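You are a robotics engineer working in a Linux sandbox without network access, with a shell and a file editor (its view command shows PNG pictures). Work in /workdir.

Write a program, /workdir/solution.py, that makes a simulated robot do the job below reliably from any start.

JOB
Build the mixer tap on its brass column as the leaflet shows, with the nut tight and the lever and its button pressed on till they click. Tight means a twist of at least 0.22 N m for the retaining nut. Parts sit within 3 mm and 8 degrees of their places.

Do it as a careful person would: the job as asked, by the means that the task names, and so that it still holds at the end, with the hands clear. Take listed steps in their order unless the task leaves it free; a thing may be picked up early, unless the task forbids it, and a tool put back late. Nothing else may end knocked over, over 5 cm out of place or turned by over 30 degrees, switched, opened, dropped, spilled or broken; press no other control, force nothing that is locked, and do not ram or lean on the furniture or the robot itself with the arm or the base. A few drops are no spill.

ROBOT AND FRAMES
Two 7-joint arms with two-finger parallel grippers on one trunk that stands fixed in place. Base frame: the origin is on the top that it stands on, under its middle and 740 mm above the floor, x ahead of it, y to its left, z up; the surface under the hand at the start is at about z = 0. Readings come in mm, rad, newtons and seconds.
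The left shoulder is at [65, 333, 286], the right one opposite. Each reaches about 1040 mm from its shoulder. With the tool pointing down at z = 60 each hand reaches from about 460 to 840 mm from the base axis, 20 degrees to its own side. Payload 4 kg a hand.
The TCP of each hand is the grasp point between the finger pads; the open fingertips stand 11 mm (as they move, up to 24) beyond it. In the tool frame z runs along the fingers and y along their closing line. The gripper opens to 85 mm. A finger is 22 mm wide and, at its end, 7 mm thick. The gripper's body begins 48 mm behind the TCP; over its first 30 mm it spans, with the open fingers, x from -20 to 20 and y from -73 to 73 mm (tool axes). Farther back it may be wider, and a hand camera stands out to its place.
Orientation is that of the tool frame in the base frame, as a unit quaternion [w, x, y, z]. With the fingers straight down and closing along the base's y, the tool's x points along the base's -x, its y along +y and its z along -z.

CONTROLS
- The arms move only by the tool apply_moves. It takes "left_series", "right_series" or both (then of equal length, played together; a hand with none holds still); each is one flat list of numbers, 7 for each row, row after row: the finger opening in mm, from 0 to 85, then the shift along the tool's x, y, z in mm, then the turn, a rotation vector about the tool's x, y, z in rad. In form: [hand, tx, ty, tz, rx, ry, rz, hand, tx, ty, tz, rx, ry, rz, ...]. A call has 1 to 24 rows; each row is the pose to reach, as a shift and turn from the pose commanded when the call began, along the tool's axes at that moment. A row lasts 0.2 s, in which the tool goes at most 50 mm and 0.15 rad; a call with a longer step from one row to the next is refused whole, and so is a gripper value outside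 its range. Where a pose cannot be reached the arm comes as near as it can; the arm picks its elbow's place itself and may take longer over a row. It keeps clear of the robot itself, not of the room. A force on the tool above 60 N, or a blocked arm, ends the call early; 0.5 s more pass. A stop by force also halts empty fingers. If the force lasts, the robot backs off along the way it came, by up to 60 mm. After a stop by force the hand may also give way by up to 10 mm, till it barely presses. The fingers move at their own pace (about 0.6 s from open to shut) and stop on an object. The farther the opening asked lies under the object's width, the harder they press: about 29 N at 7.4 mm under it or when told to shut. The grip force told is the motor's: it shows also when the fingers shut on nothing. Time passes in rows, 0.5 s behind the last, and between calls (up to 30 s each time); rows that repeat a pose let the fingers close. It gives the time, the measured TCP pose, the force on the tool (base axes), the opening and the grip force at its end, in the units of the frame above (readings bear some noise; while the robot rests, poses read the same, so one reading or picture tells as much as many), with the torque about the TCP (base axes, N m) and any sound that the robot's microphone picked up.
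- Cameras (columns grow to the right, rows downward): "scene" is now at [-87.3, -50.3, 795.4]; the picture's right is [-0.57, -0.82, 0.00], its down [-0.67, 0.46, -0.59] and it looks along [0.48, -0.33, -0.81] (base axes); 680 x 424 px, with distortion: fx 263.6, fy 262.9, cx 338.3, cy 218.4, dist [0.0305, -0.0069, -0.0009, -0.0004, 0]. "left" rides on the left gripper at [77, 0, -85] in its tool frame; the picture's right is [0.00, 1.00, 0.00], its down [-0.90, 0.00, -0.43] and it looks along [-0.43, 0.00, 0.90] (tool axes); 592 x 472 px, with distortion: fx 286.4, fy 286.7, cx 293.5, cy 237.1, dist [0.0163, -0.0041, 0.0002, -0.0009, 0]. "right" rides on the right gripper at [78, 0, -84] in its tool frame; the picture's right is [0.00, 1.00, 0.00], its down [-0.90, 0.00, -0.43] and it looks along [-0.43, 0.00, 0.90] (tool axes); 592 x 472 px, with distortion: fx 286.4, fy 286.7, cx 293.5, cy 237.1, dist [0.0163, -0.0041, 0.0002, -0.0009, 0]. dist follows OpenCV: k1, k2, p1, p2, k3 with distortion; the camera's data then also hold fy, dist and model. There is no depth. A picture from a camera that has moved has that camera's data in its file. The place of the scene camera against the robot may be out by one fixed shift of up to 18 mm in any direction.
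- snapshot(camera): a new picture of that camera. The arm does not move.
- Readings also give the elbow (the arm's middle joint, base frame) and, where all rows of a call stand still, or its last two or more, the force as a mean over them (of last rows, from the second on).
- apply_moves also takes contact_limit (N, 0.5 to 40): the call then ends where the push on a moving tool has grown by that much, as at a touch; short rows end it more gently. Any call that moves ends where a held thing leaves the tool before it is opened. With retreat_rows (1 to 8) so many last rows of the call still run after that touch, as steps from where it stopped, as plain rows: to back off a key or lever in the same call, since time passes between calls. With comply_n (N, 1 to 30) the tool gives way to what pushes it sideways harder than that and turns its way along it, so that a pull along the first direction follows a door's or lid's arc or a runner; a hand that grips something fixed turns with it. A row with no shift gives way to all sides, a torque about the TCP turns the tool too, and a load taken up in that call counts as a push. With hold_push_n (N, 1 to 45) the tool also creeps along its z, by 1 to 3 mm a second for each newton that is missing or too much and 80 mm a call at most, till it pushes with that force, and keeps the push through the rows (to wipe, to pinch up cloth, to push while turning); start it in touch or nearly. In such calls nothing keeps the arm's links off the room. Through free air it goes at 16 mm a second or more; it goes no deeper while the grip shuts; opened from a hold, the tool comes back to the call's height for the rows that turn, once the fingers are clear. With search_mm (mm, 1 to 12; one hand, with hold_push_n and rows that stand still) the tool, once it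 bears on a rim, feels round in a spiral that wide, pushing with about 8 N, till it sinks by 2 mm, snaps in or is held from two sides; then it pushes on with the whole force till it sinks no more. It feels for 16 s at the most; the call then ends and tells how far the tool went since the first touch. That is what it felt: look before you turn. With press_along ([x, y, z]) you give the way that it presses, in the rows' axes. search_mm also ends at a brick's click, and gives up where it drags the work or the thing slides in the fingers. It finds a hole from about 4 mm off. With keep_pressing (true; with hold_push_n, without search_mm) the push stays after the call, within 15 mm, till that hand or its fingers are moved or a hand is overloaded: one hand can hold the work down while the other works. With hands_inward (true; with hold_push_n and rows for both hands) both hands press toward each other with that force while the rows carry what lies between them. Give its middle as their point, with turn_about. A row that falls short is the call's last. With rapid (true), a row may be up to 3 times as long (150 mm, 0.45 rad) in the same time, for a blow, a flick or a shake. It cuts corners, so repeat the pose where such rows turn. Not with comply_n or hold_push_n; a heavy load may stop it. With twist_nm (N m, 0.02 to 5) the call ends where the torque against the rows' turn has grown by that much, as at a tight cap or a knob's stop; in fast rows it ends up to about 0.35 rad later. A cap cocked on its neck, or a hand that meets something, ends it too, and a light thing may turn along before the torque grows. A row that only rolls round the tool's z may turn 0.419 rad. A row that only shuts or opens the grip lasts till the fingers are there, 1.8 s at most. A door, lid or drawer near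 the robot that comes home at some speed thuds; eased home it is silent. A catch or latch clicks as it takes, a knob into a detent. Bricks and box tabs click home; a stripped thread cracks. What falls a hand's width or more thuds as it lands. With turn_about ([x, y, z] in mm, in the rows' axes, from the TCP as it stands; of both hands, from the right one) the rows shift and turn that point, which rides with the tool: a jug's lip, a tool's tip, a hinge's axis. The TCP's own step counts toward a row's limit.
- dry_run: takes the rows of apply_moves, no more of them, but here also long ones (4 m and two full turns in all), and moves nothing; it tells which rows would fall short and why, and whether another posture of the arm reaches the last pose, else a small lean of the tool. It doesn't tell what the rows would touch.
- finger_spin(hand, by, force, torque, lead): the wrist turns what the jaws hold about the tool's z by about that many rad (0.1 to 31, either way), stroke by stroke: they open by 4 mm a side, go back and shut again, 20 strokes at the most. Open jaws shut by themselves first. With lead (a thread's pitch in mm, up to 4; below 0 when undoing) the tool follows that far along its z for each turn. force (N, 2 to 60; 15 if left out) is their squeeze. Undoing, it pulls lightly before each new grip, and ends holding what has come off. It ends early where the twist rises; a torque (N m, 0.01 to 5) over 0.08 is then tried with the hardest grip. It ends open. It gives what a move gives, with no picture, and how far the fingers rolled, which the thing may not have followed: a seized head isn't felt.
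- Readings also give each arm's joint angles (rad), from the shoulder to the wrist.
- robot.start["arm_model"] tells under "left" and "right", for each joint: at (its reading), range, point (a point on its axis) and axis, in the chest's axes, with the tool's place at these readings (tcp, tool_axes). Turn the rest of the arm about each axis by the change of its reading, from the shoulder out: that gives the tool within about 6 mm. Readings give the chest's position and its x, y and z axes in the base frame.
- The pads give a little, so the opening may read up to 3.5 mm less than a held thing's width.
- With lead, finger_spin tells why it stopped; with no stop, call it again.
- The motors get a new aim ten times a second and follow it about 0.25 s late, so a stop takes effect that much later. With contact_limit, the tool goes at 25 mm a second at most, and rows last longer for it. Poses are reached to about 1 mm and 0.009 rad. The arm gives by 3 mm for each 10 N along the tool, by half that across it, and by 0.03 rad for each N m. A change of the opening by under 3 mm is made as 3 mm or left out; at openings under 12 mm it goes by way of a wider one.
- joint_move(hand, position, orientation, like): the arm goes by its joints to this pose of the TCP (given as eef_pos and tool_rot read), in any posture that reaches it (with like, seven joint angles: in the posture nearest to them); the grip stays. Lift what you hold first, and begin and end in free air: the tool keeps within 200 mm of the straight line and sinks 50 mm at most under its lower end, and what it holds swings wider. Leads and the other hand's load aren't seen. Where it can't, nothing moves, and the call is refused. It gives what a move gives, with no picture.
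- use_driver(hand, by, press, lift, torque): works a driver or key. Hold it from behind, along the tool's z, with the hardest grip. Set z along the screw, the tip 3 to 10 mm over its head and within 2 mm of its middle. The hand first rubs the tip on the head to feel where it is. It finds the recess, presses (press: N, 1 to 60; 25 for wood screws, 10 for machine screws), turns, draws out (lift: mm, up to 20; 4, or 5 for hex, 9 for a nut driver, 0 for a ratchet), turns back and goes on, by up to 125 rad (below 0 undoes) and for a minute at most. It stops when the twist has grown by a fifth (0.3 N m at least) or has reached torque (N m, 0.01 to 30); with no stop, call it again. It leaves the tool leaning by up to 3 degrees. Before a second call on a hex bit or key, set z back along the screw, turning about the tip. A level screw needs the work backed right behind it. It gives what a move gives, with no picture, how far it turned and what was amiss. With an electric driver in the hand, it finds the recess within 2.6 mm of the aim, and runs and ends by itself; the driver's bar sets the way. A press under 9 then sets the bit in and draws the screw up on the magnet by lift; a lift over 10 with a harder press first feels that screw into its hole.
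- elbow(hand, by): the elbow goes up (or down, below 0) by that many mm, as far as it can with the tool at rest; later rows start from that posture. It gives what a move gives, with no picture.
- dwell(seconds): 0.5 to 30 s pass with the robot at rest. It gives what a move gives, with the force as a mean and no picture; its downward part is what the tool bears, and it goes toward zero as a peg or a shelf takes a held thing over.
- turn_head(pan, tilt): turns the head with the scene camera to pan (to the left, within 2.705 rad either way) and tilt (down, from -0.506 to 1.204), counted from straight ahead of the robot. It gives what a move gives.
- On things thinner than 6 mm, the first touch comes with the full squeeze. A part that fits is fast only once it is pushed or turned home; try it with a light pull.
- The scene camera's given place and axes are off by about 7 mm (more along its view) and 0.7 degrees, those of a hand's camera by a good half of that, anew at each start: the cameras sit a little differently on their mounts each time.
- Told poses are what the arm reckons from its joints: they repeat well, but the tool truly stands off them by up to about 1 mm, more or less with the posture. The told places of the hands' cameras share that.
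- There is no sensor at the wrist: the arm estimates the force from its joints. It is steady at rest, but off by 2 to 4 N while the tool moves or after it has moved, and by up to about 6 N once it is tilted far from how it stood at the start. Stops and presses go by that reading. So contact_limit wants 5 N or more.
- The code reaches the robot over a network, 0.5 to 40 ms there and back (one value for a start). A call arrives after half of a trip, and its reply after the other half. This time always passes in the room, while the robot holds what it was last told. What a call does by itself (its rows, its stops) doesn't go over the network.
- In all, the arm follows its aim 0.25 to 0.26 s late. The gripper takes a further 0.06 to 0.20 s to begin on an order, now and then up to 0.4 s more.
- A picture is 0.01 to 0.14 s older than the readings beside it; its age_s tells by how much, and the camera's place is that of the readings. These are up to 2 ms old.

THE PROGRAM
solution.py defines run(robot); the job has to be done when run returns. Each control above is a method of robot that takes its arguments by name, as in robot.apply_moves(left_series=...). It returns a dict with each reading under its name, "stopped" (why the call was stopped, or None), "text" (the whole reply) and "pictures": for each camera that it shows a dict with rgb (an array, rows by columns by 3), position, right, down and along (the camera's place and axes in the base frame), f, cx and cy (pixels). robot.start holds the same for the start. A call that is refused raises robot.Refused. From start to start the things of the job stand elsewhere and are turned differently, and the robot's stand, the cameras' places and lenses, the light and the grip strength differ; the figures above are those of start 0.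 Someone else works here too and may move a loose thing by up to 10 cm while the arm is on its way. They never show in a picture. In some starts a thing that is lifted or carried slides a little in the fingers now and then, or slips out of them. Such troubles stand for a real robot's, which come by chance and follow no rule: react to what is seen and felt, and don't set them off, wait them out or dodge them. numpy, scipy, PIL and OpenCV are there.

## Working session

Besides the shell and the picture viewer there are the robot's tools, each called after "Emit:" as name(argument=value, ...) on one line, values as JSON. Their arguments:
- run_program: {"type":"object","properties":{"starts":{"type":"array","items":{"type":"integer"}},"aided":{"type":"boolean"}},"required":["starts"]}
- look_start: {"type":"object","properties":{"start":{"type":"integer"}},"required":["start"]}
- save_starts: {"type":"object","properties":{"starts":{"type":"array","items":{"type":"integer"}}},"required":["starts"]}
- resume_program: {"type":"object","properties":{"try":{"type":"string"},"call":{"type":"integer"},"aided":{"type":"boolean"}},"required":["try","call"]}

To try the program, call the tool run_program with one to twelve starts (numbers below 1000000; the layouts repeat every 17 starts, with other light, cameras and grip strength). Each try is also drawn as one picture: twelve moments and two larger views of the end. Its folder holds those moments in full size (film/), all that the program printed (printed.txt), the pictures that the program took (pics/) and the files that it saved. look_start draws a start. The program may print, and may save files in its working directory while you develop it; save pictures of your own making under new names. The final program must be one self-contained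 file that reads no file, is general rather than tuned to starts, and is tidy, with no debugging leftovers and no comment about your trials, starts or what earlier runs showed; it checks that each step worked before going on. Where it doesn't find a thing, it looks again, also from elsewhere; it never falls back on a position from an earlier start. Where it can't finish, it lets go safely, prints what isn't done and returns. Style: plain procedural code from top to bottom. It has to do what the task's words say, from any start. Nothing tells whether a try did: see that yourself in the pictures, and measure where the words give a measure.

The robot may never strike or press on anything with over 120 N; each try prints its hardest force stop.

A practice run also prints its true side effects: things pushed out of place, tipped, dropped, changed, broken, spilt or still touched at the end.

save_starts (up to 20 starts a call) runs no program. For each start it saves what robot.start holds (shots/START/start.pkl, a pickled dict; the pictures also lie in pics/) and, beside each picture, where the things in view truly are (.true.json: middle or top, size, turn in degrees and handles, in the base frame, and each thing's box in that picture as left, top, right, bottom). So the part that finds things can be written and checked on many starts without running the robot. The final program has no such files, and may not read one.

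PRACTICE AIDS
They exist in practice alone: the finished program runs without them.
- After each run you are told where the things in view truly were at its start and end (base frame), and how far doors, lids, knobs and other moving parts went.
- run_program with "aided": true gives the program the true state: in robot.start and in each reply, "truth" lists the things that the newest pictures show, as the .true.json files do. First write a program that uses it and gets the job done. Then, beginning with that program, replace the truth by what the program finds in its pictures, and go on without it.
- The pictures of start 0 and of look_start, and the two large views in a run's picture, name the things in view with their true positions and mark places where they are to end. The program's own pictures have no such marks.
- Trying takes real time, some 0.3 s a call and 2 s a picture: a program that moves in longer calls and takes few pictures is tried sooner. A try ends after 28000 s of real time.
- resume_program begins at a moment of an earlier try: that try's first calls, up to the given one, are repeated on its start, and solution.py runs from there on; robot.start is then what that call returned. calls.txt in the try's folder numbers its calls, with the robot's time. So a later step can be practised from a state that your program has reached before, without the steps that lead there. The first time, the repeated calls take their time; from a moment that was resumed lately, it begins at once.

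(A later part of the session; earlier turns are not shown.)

Emit:
run_program(starts=[8000,8001,8002,8003,8004,8005,8006,8007,8008,8009,8010,8011])

```text
start 8000: the program ran to its end; ended at 726 s after 379 calls; force stops 0; side effects: none; picture: runs/061_start8000/film.png
truly, at the start (base frame, mm): foot ring middle [210.0, -388.0, 6.0], turned -130.0 degrees; glide ring middle [157.0, -184.0, 4.0], turned -52.0 degrees; swivel spout middle [400.0, -158.0, 28.0], turned 88.0 degrees; glide ring middle [158.0, -485.0, 4.0], turned 27.0 degrees; mixer cartridge middle [472.0, -503.0, 35.0], turned 106.0 degrees; limiter ring middle [196.0, -100.0, 5.0], turned 160.0 degrees; cover dome middle [336.0, -617.0, 22.0], turned 172.0 degrees; retaining nut middle [193.0, -729.0, 15.0], turned 97.0 degrees; tap lever middle [162.0, -565.0, 17.0], turned -88.0 degrees; cover button middle [346.0, -548.0, 8.0], turned 175.0 degrees; spout rest middle [411.0, -152.0, 23.0], turned -8.0 degrees; leaflet middle [627.0, -368.0, 133.0], turned -88.0 degrees; filter cartridge middle [285.0, 185.0, 48.0], turned 25.0 degrees; filter cartridge middle [355.0, 255.0, 48.0], turned 50.0 degrees
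truly, at the end (base frame, mm): foot ring middle [385.0, -385.0, 26.0], turned -87.0 degrees; glide ring middle [384.0, -385.0, 87.0], turned -96.0 degrees; swivel spout middle [311.0, -386.0, 78.0], turned -89.0 degrees; glide ring middle [385.0, -385.0, 36.0], turned 71.0 degrees; cover dome middle [385.0, -385.0, 112.0], turned -142.0 degrees; tap lever middle [348.0, -385.0, 153.0], turned -89.0 degrees; cover button middle [385.0, -385.0, 166.0], turned -163.0 degrees; filter cartridge middle [355.0, 255.0, 48.0], turned 50.0 degrees; filter cartridge middle [255.0, 275.0, 48.0], turned 0.0 degrees; filter cartridge middle [285.0, 185.0, 48.0], turned 25.0 degrees; leaflet middle [627.0, -368.0, 133.0], turned -88.0 degrees; spout rest middle [410.0, -160.0, 23.0], turned -8.0 degrees; filter base middle [395.0, 515.0, 85.0], turned -90.0 degrees
Trying again, since that ring is not the foot ring.
Trying again, since the foot ring is no longer where it was.
Trying again, since the foot ring is no longer where it was.
The tap is built.

start 8001: the program ran to its end; ended at 1035 s after 545 calls; force stops 0; side effects: none; picture: runs/061_start8001/film.png
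truly, at the start (base frame, mm): foot ring middle [40.0, 201.0, 6.0], turned 50.0 degrees; glide ring middle [223.0, 342.0, 4.0], turned -113.0 degrees; swivel spout middle [256.0, 472.0, 28.0], turned 119.0 degrees; glide ring middle [106.0, 5.0, 4.0], turned 67.0 degrees; mixer cartridge middle [284.0, 222.0, 35.0], turned 72.0 degrees; cover dome middle [298.0, -397.0, 22.0], turned -87.0 degrees; retaining nut middle [275.0, 13.0, 15.0], turned 58.0 degrees; tap lever middle [401.0, -132.0, 17.0], turned 151.0 degrees; cover button middle [309.0, -195.0, 8.0], turned 25.0 degrees; spout rest middle [395.0, 337.0, 23.0], turned 0.0 degrees; leaflet middle [599.0, 145.0, 133.0], turned -86.0 degrees; filter cartridge middle [355.0, 705.0, 48.0], turned 50.0 degrees
truly, at the end (base frame, mm): foot ring middle [385.0, 65.0, 26.0], turned 137.0 degrees; glide ring middle [385.0, 65.0, 36.0], turned -113.0 degrees; swivel spout middle [311.0, 65.0, 78.0], turned -90.0 degrees; glide ring middle [385.0, 65.0, 87.0], turned 22.0 degrees; cover dome middle [385.0, 65.0, 112.0], turned -22.0 degrees; tap lever middle [348.0, 64.0, 153.0], turned -90.0 degrees; cover button middle [385.0, 65.0, 166.0], turned 47.0 degrees; spout rest middle [395.0, 337.0, 23.0], turned 0.0 degrees; leaflet middle [599.0, 145.0, 133.0], turned -86.0 degrees; filter cartridge middle [285.0, 635.0, 48.0], turned 25.0 degrees
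Trying again, since that ring is not the foot ring.
Trying again, since that ring is not the foot ring.
Trying again, since the fingers did not close on the foot ring as they should.
The tap is built.

start 8002: the program ran to its end; ended at 1086 s after 579 calls; force stops 0; side effects: none; picture: runs/061_start8002/film.png
truly, at the start (base frame, mm): foot ring middle [256.0, 257.0, 6.0], turned -140.0 degrees; glide ring middle [215.0, 409.0, 4.0], turned 38.0 degrees; swivel spout middle [237.0, 33.0, 28.0], turned -51.0 degrees; glide ring middle [176.0, -172.0, 4.0], turned 1.0 degrees; mixer cartridge middle [423.0, -273.0, 35.0], turned -109.0 degrees; limiter ring middle [145.0, 199.0, 5.0], turned 63.0 degrees; cover dome middle [378.0, -183.0, 22.0], turned 155.0 degrees; retaining nut middle [309.0, -475.0, 15.0], turned -6.0 degrees; tap lever middle [315.0, -301.0, 17.0], turned 29.0 degrees; cover button middle [142.0, -256.0, 8.0], turned -163.0 degrees; spout rest middle [395.0, 238.0, 23.0], turned 0.0 degrees; leaflet middle [608.0, -64.0, 133.0], turned -88.0 degrees
truly, at the end (base frame, mm): foot ring middle [385.0, -35.0, 26.0], turned -140.0 degrees; glide ring middle [385.0, -35.0, 36.0], turned 17.0 degrees; swivel spout middle [311.0, -35.0, 78.0], turned -90.0 degrees; glide ring middle [385.0, -35.0, 87.0], turned 1.0 degrees; cover dome middle [385.0, -34.0, 112.0], turned 173.0 degrees; tap lever middle [348.0, -36.0, 153.0], turned -88.0 degrees; cover button middle [385.0, -35.0, 167.0], turned 130.0 degrees; spout rest middle [395.0, 238.0, 23.0], turned 0.0 degrees; filter cartridge middle [285.0, 535.0, 48.0], turned 25.0 degrees; filter cartridge middle [355.0, 605.0, 48.0], turned 50.0 degrees; leaflet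 middle [608.0, -64.0, 133.0], turned -88.0 degrees; filter cartridge middle [255.0, 625.0, 48.0], turned 0.0 degrees
Trying again, since the right arm was stopped on its way: stopped in row 5 (right hand): the held thing left the tool; the commanded pose is now the measured one.
The tap is built.

start 8003: the program ran to its end; ended at 839 s after 468 calls; force stops 0; side effects: none; picture: runs/061_start8003/film.png
truly, at the start (base frame, mm): foot ring middle [239.0, -397.0, 6.0], turned -170.0 degrees; glide ring middle [280.0, 29.0, 4.0], turned 129.0 degrees; swivel spout middle [235.0, -156.0, 28.0], turned -87.0 degrees; glide ring middle [265.0, -487.0, 4.0], turned -180.0 degrees; mixer cartridge middle [309.0, -303.0, 35.0], turned -43.0 degrees; limiter ring middle [240.0, -269.0, 5.0], turned 11.0 degrees; cover dome middle [449.0, -644.0, 22.0], turned 122.0 degrees; retaining nut middle [180.0, -614.0, 15.0], turned -126.0 degrees; tap lever middle [481.0, -417.0, 17.0], turned -3.0 degrees; cover button middle [275.0, -585.0, 8.0], turned 53.0 degrees; spout rest middle [395.0, -163.0, 23.0], turned 0.0 degrees; filter cartridge middle [355.0, 205.0, 48.0], turned 50.0 degrees; filter cartridge middle [285.0, 135.0, 48.0], turned 25.0 degrees
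truly, at the end (base frame, mm): foot ring middle [385.0, -435.0, 26.0], turned -127.0 degrees; glide ring middle [385.0, -435.0, 87.0], turned 62.0 degrees; swivel spout middle [311.0, -434.0, 78.0], turned -91.0 degrees; glide ring middle [385.0, -435.0, 36.0], turned -127.0 degrees; cover dome middle [385.0, -435.0, 112.0], turned 145.0 degrees; tap lever middle [348.0, -436.0, 153.0], turned -88.0 degrees; cover button middle [384.0, -435.0, 167.0], turned 80.0 degrees; filter housing middle [395.0, 397.0, 93.0], turned -90.0 degrees; stained cartridge middle [395.0, 397.0, 82.0], turned -10.0 degrees; filter housing middle [395.0, 492.0, 93.0], turned -90.0 degrees; stained cartridge middle [395.0, 492.0, 82.0], turned -10.0 degrees; filter cartridge middle [355.0, 205.0, 48.0], turned 50.0 degrees; filter cartridge middle [255.0, 225.0, 48.0], turned 0.0 degrees; filter housing middle [395.0, 587.0, 93.0], turned -90.0 degrees; filter base middle [395.0, 465.0, 85.0], turned -90.0 degrees; leaflet middle [628.0, -430.0, 133.0], turned -89.0 degrees
Trying again, since the fingers did not close on the glide ring as they should.
Trying again, since the right arm was stopped on its way: stopped in row 8 (right hand): the held thing left the tool; the commanded pose is now the measured one.
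The tap is built.

start 8004: the program ran to its end; ended at 835 s after 420 calls; force stops 0; side effects: none; picture: runs/061_start8004/film.png
truly, at the start (base frame, mm): foot ring middle [154.0, -558.0, 6.0], turned -124.0 degrees; glide ring middle [161.0, -251.0, 4.0], turned 88.0 degrees; swivel spout middle [330.0, -172.0, 32.0], turned 31.0 degrees; mixer cartridge middle [321.0, -427.0, 35.0], turned 99.0 degrees; limiter ring middle [235.0, -524.0, 5.0], turned -4.0 degrees; cover dome middle [189.0, -732.0, 22.0], turned 156.0 degrees; retaining nut middle [304.0, -776.0, 15.0], turned 7.0 degrees; tap lever middle [445.0, -780.0, 17.0], turned 3.0 degrees; cover button middle [299.0, -696.0, 8.0], turned 60.0 degrees; filter cartridge middle [355.0, 105.0, 48.0], turned 50.0 degrees; filter cartridge middle [285.0, 35.0, 48.0], turned 25.0 degrees; filter cartridge middle [255.0, 125.0, 48.0], turned 0.0 degrees
truly, at the end (base frame, mm): foot ring middle [385.0, -535.0, 26.0], turned -102.0 degrees; glide ring middle [385.0, -536.0, 87.0], turned -2.0 degrees; swivel spout middle [311.0, -535.0, 78.0], turned -90.0 degrees; glide ring middle [385.0, -535.0, 36.0], turned -67.0 degrees; mixer cartridge middle [384.0, -535.0, 117.0], turned -88.0 degrees; cover dome middle [385.0, -536.0, 112.0], turned -160.0 degrees; tap lever middle [349.0, -536.0, 153.0], turned -89.0 degrees; cover button middle [385.0, -535.0, 166.0], turned 83.0 degrees; filter housing middle [395.0, 297.0, 93.0], turned -90.0 degrees; filter housing middle [395.0, 392.0, 93.0], turned -90.0 degrees; stained cartridge middle [395.0, 297.0, 82.0], turned -10.0 degrees; stained cartridge middle [395.0, 392.0, 82.0], turned -10.0 degrees; filter housing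 middle [395.0, 487.0, 93.0], turned -90.0 degrees; filter base middle [395.0, 365.0, 85.0], turned -90.0 degrees; spout rest middle [377.0, -276.0, 23.0], turned -27.0 degrees; filter cartridge middle [355.0, 105.0, 48.0], turned 50.0 degrees
The tap is built.

start 8005: the program ran to its end; ended at 844 s after 426 calls; force stops 0; side effects: none; picture: runs/061_start8005/film.png
truly, at the start (base frame, mm): foot ring middle [215.0, -435.0, 6.0], turned -168.0 degrees; glide ring middle [140.0, -175.0, 4.0], turned -19.0 degrees; swivel spout middle [358.0, 13.0, 28.0], turned -1.0 degrees; glide ring middle [223.0, -592.0, 4.0], turned 35.0 degrees; mixer cartridge middle [221.0, -704.0, 35.0], turned 121.0 degrees; limiter ring middle [263.0, -221.0, 5.0], turned -86.0 degrees; cover dome middle [419.0, -604.0, 22.0], turned 12.0 degrees; retaining nut middle [336.0, -547.0, 15.0], turned 160.0 degrees; tap lever middle [287.0, -334.0, 17.0], turned 106.0 degrees; cover button middle [319.0, -801.0, 8.0], turned 44.0 degrees; spout rest middle [417.0, -100.0, 23.0], turned 10.0 degrees; leaflet middle [616.0, -430.0, 133.0], turned -91.0 degrees; filter cartridge middle [285.0, 185.0, 48.0], turned 25.0 degrees; filter cartridge middle [355.0, 255.0, 48.0], turned 50.0 degrees
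truly, at the end (base frame, mm): foot ring middle [385.0, -385.0, 26.0], turned -98.0 degrees; glide ring middle [385.0, -385.0, 36.0], turned -67.0 degrees; swivel spout middle [311.0, -385.0, 78.0], turned -90.0 degrees; glide ring middle [385.0, -385.0, 87.0], turned 125.0 degrees; cover dome middle [386.0, -384.0, 112.0], turned 36.0 degrees; tap lever middle [348.0, -385.0, 153.0], turned -90.0 degrees; cover button middle [385.0, -385.0, 166.0], turned 89.0 degrees; filter cartridge middle [355.0, 255.0, 48.0], turned 50.0 degrees; filter cartridge middle [255.0, 275.0, 48.0], turned 0.0 degrees; filter cartridge middle [285.0, 185.0, 48.0], turned 25.0 degrees; leaflet middle [616.0, -430.0, 133.0], turned -91.0 degrees; filter base middle [395.0, 515.0, 85.0], turned -90.0 degrees; spout rest middle [417.0, -100.0, 23.0], turned 10.0 degrees
Trying again, since that ring is not the foot ring.
Trying again, since that ring is not the foot ring.
Trying again, since a finger met something beside the lever.
The tap is built.

start 8006: the program ran to its end; ended at 867 s after 469 calls; force stops 0; side effects: none; picture: runs/061_start8006/film.png
truly, at the start (base frame, mm): foot ring middle [192.0, 22.0, 6.0], turned -68.0 degrees; glide ring middle [283.0, 143.0, 4.0], turned 138.0 degrees; swivel spout middle [271.0, 356.0, 28.0], turned 36.0 degrees; glide ring middle [209.0, -134.0, 4.0], turned -163.0 degrees; mixer cartridge middle [184.0, -416.0, 35.0], turned -22.0 degrees; limiter ring middle [108.0, 224.0, 5.0], turned 101.0 degrees; cover dome middle [181.0, -254.0, 22.0], turned 172.0 degrees; retaining nut middle [359.0, -276.0, 15.0], turned 85.0 degrees; tap lever middle [409.0, -388.0, 17.0], turned -128.0 degrees; cover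 button middle [291.0, -171.0, 8.0], turned -61.0 degrees; leaflet middle [623.0, -39.0, 133.0], turned -90.0 degrees; spout rest middle [395.0, 238.0, 23.0], turned 0.0 degrees
truly, at the end (base frame, mm): foot ring middle [385.0, -35.0, 26.0], turned -90.0 degrees; glide ring middle [385.0, -34.0, 87.0], turned 138.0 degrees; swivel spout middle [311.0, -36.0, 78.0], turned -89.0 degrees; glide ring middle [385.0, -35.0, 36.0], turned -161.0 degrees; limiter ring middle [385.0, -35.0, 126.0], turned -146.0 degrees; cover dome middle [385.0, -36.0, 112.0], turned -145.0 degrees; tap lever middle [348.0, -35.0, 153.0], turned -90.0 degrees; cover button middle [385.0, -35.0, 166.0], turned -60.0 degrees; spout rest middle [395.0, 238.0, 23.0], turned 0.0 degrees; filter cartridge middle [285.0, 535.0, 48.0], turned 25.0 degrees; filter cartridge middle [355.0, 605.0, 48.0], turned 50.0 degrees; filter cartridge middle [255.0, 625.0, 48.0], turned 0.0 degrees; leaflet middle [623.0, -39.0, 133.0], turned -90.0 degrees
Trying again, since that ring is not the foot ring.
Trying again, since that ring is not the foot ring.
Trying again, since the fingers did not close on the dome as they should.
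The tap is built.

start 8007: the program ran to its end; ended at 922 s after 497 calls; force stops 0; side effects: none; picture: runs/061_start8007/film.png
truly, at the start (base frame, mm): foot ring middle [283.0, -115.0, 6.0], turned 139.0 degrees; glide ring middle [156.0, -399.0, 4.0], turned -130.0 degrees; swivel spout middle [353.0, -198.0, 25.0], turned 74.0 degrees; glide ring middle [253.0, -441.0, 4.0], turned -71.0 degrees; mixer cartridge middle [533.0, -773.0, 35.0], turned 7.0 degrees; limiter ring middle [493.0, -98.0, 5.0], turned 160.0 degrees; cover dome middle [291.0, -746.0, 22.0], turned -31.0 degrees; retaining nut middle [325.0, -609.0, 15.0], turned 25.0 degrees; tap lever middle [282.0, -306.0, 17.0], turned -179.0 degrees; cover button middle [386.0, -538.0, 8.0], turned 96.0 degrees; spout rest middle [382.0, -153.0, 23.0], turned 4.0 degrees; leaflet middle [619.0, -385.0, 133.0], turned -90.0 degrees; filter cartridge middle [285.0, 185.0, 48.0], turned 25.0 degrees
truly, at the end (base frame, mm): foot ring middle [385.0, -385.0, 26.0], turned 3.0 degrees; glide ring middle [385.0, -384.0, 36.0], turned -86.0 degrees; swivel spout middle [311.0, -386.0, 78.0], turned -89.0 degrees; glide ring middle [385.0, -385.0, 87.0], turned -41.0 degrees; limiter ring middle [386.0, -384.0, 126.0], turned 115.0 degrees; cover dome middle [385.0, -385.0, 112.0], turned 14.0 degrees; tap lever middle [349.0, -384.0, 153.0], turned -91.0 degrees; cover button middle [385.0, -385.0, 166.0], turned 118.0 degrees; filter cartridge middle [355.0, 255.0, 48.0], turned 50.0 degrees; filter cartridge middle [255.0, 275.0, 48.0], turned 0.0 degrees; filter cartridge middle [285.0, 185.0, 48.0], turned 25.0 degrees; leaflet middle [619.0, -385.0, 133.0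], turned -90.0 degrees; filter base middle [395.0, 515.0, 85.0], turned -90.0 degrees; spout rest middle [382.0, -153.0, 23.0], turned 4.0 degrees
Trying again, since that ring is not the foot ring.
Trying again, since that ring is not the foot ring.
The tap is built.

start 8008: the program ran to its end; ended at 923 s after 470 calls; force stops 0; side effects: none; picture: runs/061_start8008/film.png
truly, at the start (base frame, mm): foot ring middle [173.0, 206.0, 6.0], turned -77.0 degrees; glide ring middle [183.0, 355.0, 4.0], turned 84.0 degrees; swivel spout middle [163.0, 144.0, 28.0], turned 63.0 degrees; glide ring middle [373.0, -121.0, 4.0], turned -27.0 degrees; mixer cartridge middle [255.0, -192.0, 35.0], turned 142.0 degrees; limiter ring middle [-25.0, 363.0, 5.0], turned -24.0 degrees; cover dome middle [137.0, 20.0, 22.0], turned -13.0 degrees; retaining nut middle [258.0, 2.0, 15.0], turned 153.0 degrees; tap lever middle [215.0, -97.0, 17.0], turned -110.0 degrees; cover button middle [393.0, 4.0, 8.0], turned 38.0 degrees; leaflet middle [562.0, 103.0, 133.0], turned -92.0 degrees; spout rest middle [345.0, 387.0, 23.0], turned 0.0 degrees
truly, at the end (base frame, mm): foot ring middle [335.0, 115.0, 26.0], turned -99.0 degrees; glide ring middle [334.0, 115.0, 87.0], turned 108.0 degrees; swivel spout middle [261.0, 115.0, 78.0], turned -90.0 degrees; glide ring middle [336.0, 115.0, 36.0], turned -3.0 degrees; cover dome middle [335.0, 114.0, 112.0], turned -13.0 degrees; tap lever middle [298.0, 116.0, 153.0], turned -92.0 degrees; cover button middle [335.0, 115.0, 166.0], turned -6.0 degrees; spout rest middle [345.0, 387.0, 23.0], turned 0.0 degrees; leaflet middle [562.0, 103.0, 133.0], turned -92.0 degrees
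Trying again, since that ring is not the foot ring.
Trying again, since the fingers did not close on the limiter ring as they should.
The tap is built.

start 8009: the program ran to its end; ended at 817 s after 437 calls; force stops 0; side effects: none; picture: runs/061_start8009/film.png
truly, at the start (base frame, mm): foot ring middle [175.0, -144.0, 6.0], turned 112.0 degrees; glide ring middle [150.0, 23.0, 4.0], turned -18.0 degrees; swivel spout middle [308.0, 196.0, 28.0], turned 128.0 degrees; mixer cartridge middle [263.0, -313.0, 35.0], turned -83.0 degrees; limiter ring middle [472.0, 109.0, 5.0], turned 159.0 degrees; cover dome middle [429.0, -305.0, 22.0], turned -177.0 degrees; retaining nut middle [342.0, -320.0, 15.0], turned 29.0 degrees; tap lever middle [451.0, -425.0, 17.0], turned -47.0 degrees; cover button middle [248.0, -480.0, 8.0], turned -28.0 degrees; leaflet middle [624.0, -113.0, 133.0], turned -90.0 degrees; spout rest middle [315.0, 172.0, 23.0], turned 3.0 degrees
truly, at the end (base frame, mm): foot ring middle [385.0, -135.0, 26.0], turned 88.0 degrees; glide ring middle [385.0, -135.0, 36.0], turned -87.0 degrees; swivel spout middle [311.0, -135.0, 78.0], turned -90.0 degrees; glide ring middle [384.0, -135.0, 87.0], turned -26.0 degrees; limiter ring middle [385.0, -134.0, 126.0], turned 137.0 degrees; cover dome middle [386.0, -134.0, 112.0], turned -111.0 degrees; tap lever middle [349.0, -135.0, 153.0], turned -90.0 degrees; cover button middle [386.0, -135.0, 167.0], turned 39.0 degrees; filter cartridge middle [285.0, 435.0, 48.0], turned 25.0 degrees; filter cartridge middle [355.0, 505.0, 48.0], turned 50.0 degrees; spout rest middle [309.0, 178.0, 23.0], turned 3.0 degrees; filter cartridge middle [255.0, 525.0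, 48.0], turned 0.0 degrees; leaflet middle [624.0, -113.0, 133.0], turned -90.0 degrees; filter housing middle [395.0, 697.0, 93.0], turned -90.0 degrees; stained cartridge middle [395.0, 697.0, 82.0], turned -10.0 degrees
Trying again, since that ring is not the foot ring.
Trying again, since that ring is not the foot ring.
The tap is built.

start 8010: the program ran to its end; ended at 764 s after 406 calls; force stops 0; side effects: none; picture: runs/061_start8010/film.png
truly, at the start (base frame, mm): foot ring middle [265.0, -87.0, 6.0], turned 16.0 degrees; glide ring middle [157.0, -336.0, 4.0], turned -108.0 degrees; swivel spout middle [426.0, -245.0, 32.0], turned -160.0 degrees; glide ring middle [225.0, -769.0, 4.0], turned -4.0 degrees; mixer cartridge middle [320.0, -630.0, 35.0], turned -37.0 degrees; limiter ring middle [262.0, -179.0, 5.0], turned 146.0 degrees; cover dome middle [213.0, -473.0, 22.0], turned -154.0 degrees; retaining nut middle [110.0, -738.0, 15.0], turned -173.0 degrees; tap lever middle [426.0, -729.0, 17.0], turned 42.0 degrees; cover button middle [173.0, -548.0, 8.0], turned -16.0 degrees; filter cartridge middle [285.0, 85.0, 48.0], turned 25.0 degrees; spout rest middle [410.0, -219.0, 23.0], turned -15.0 degrees; filter cartridge middle [355.0, 155.0, 48.0], turned 50.0 degrees; filter cartridge middle [255.0, 175.0, 48.0], turned 0.0 degrees
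truly, at the end (base frame, mm): foot ring middle [386.0, -485.0, 26.0], turned -94.0 degrees; glide ring middle [385.0, -485.0, 87.0], turned -130.0 degrees; swivel spout middle [311.0, -486.0, 78.0], turned -90.0 degrees; glide ring middle [385.0, -485.0, 36.0], turned 66.0 degrees; limiter ring middle [386.0, -485.0, 126.0], turned 55.0 degrees; cover dome middle [384.0, -486.0, 112.0], turned -132.0 degrees; tap lever middle [349.0, -485.0, 153.0], turned -90.0 degrees; cover button middle [385.0, -485.0, 167.0], turned 29.0 degrees; filter housing middle [395.0, 347.0, 93.0], turned -90.0 degrees; filter housing middle [395.0, 442.0, 93.0], turned -90.0 degrees; stained cartridge middle [395.0, 347.0, 82.0], turned -10.0 degrees; stained cartridge middle [395.0, 442.0, 82.0], turned -10.0 degrees; filter housing middle [395.0, 537.0, 93.0], turned -90.0 degrees; filter base middle [395.0, 415.0, 85.0], turned -90.0 degrees; stained cartridge middle [395.0, 537.0, 82.0], turned -10.0 degrees; filter cartridge middle [355.0, 155.0, 48.0], turned 50.0 degrees
Trying again, since that ring is not the foot ring.
Trying again, since that ring is not the foot ring.
The tap is built.

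start 8011: the program ran to its end; ended at 796 s after 412 calls; force stops 0; side effects: none; picture: runs/061_start8011/film.png
truly, at the start (base frame, mm): foot ring middle [225.0, -218.0, 6.0], turned 0.0 degrees; glide ring middle [203.0, 57.0, 4.0], turned 95.0 degrees; swivel spout middle [331.0, 266.0, 36.0], turned -109.0 degrees; glide ring middle [506.0, -309.0, 4.0], turned -163.0 degrees; mixer cartridge middle [205.0, -80.0, 35.0], turned 62.0 degrees; limiter ring middle [163.0, 129.0, 5.0], turned -20.0 degrees; cover dome middle [312.0, -168.0, 22.0], turned 91.0 degrees; retaining nut middle [269.0, -332.0, 15.0], turned 142.0 degrees; tap lever middle [447.0, -195.0, 17.0], turned 2.0 degrees; cover button middle [373.0, -264.0, 8.0], turned -27.0 degrees; leaflet middle [611.0, -11.0, 133.0], turned -87.0 degrees; spout rest middle [400.0, 225.0, 23.0], turned -4.0 degrees
truly, at the end (base frame, mm): foot ring middle [385.0, -35.0, 26.0], turned 45.0 degrees; glide ring middle [385.0, -35.0, 36.0], turned 139.0 degrees; swivel spout middle [311.0, -36.0, 78.0], turned -89.0 degrees; glide ring middle [384.0, -35.0, 87.0], turned -28.0 degrees; mixer cartridge middle [383.0, -35.0, 117.0], turned -90.0 degrees; limiter ring middle [385.0, -35.0, 126.0], turned -42.0 degrees; cover dome middle [385.0, -35.0, 112.0], turned 91.0 degrees; tap lever middle [348.0, -35.0, 153.0], turned -90.0 degrees; cover button middle [385.0, -35.0, 166.0], turned -5.0 degrees; spout rest middle [400.0, 225.0, 23.0], turned -4.0 degrees; filter cartridge middle [285.0, 535.0, 48.0], turned 25.0 degrees; filter cartridge middle [355.0, 605.0, 48.0], turned 50.0 degrees; filter cartridge middle [255.0, 625.0, 48.0], turned 0.0 degrees
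Trying again, since that ring is not the foot ring.
Trying again, since that ring is not the foot ring.
The tap is built.
```

```bash
cd /workdir; cmp solution.py final_061.py && echo same; python - <<'E'
import glob,cv2,numpy as np
ims=[]
for f in sorted(glob.glob('runs/061_*/film.png')):
    im=cv2.imread(f)[600:1000,:640].copy(); cv2.putText(im,f.split('start')[1][:4],(5,390),0,0.9,(0,0,255),2); ims.append(im)
cv2.imwrite('v/a.png',np.vstack([np.hstack(ims[i:i+3]) for i in range(0,12,3)]))
E
ls runs/061_start8001/film
```

```text
same
00_0s.png
01_37s.png
02_80s.png
03_126s.png
04_181s.png
05_257s.png
06_318s.png
07_448s.png
08_627s.png
09_784s.png
10_929s.png
11_1035s.png
```

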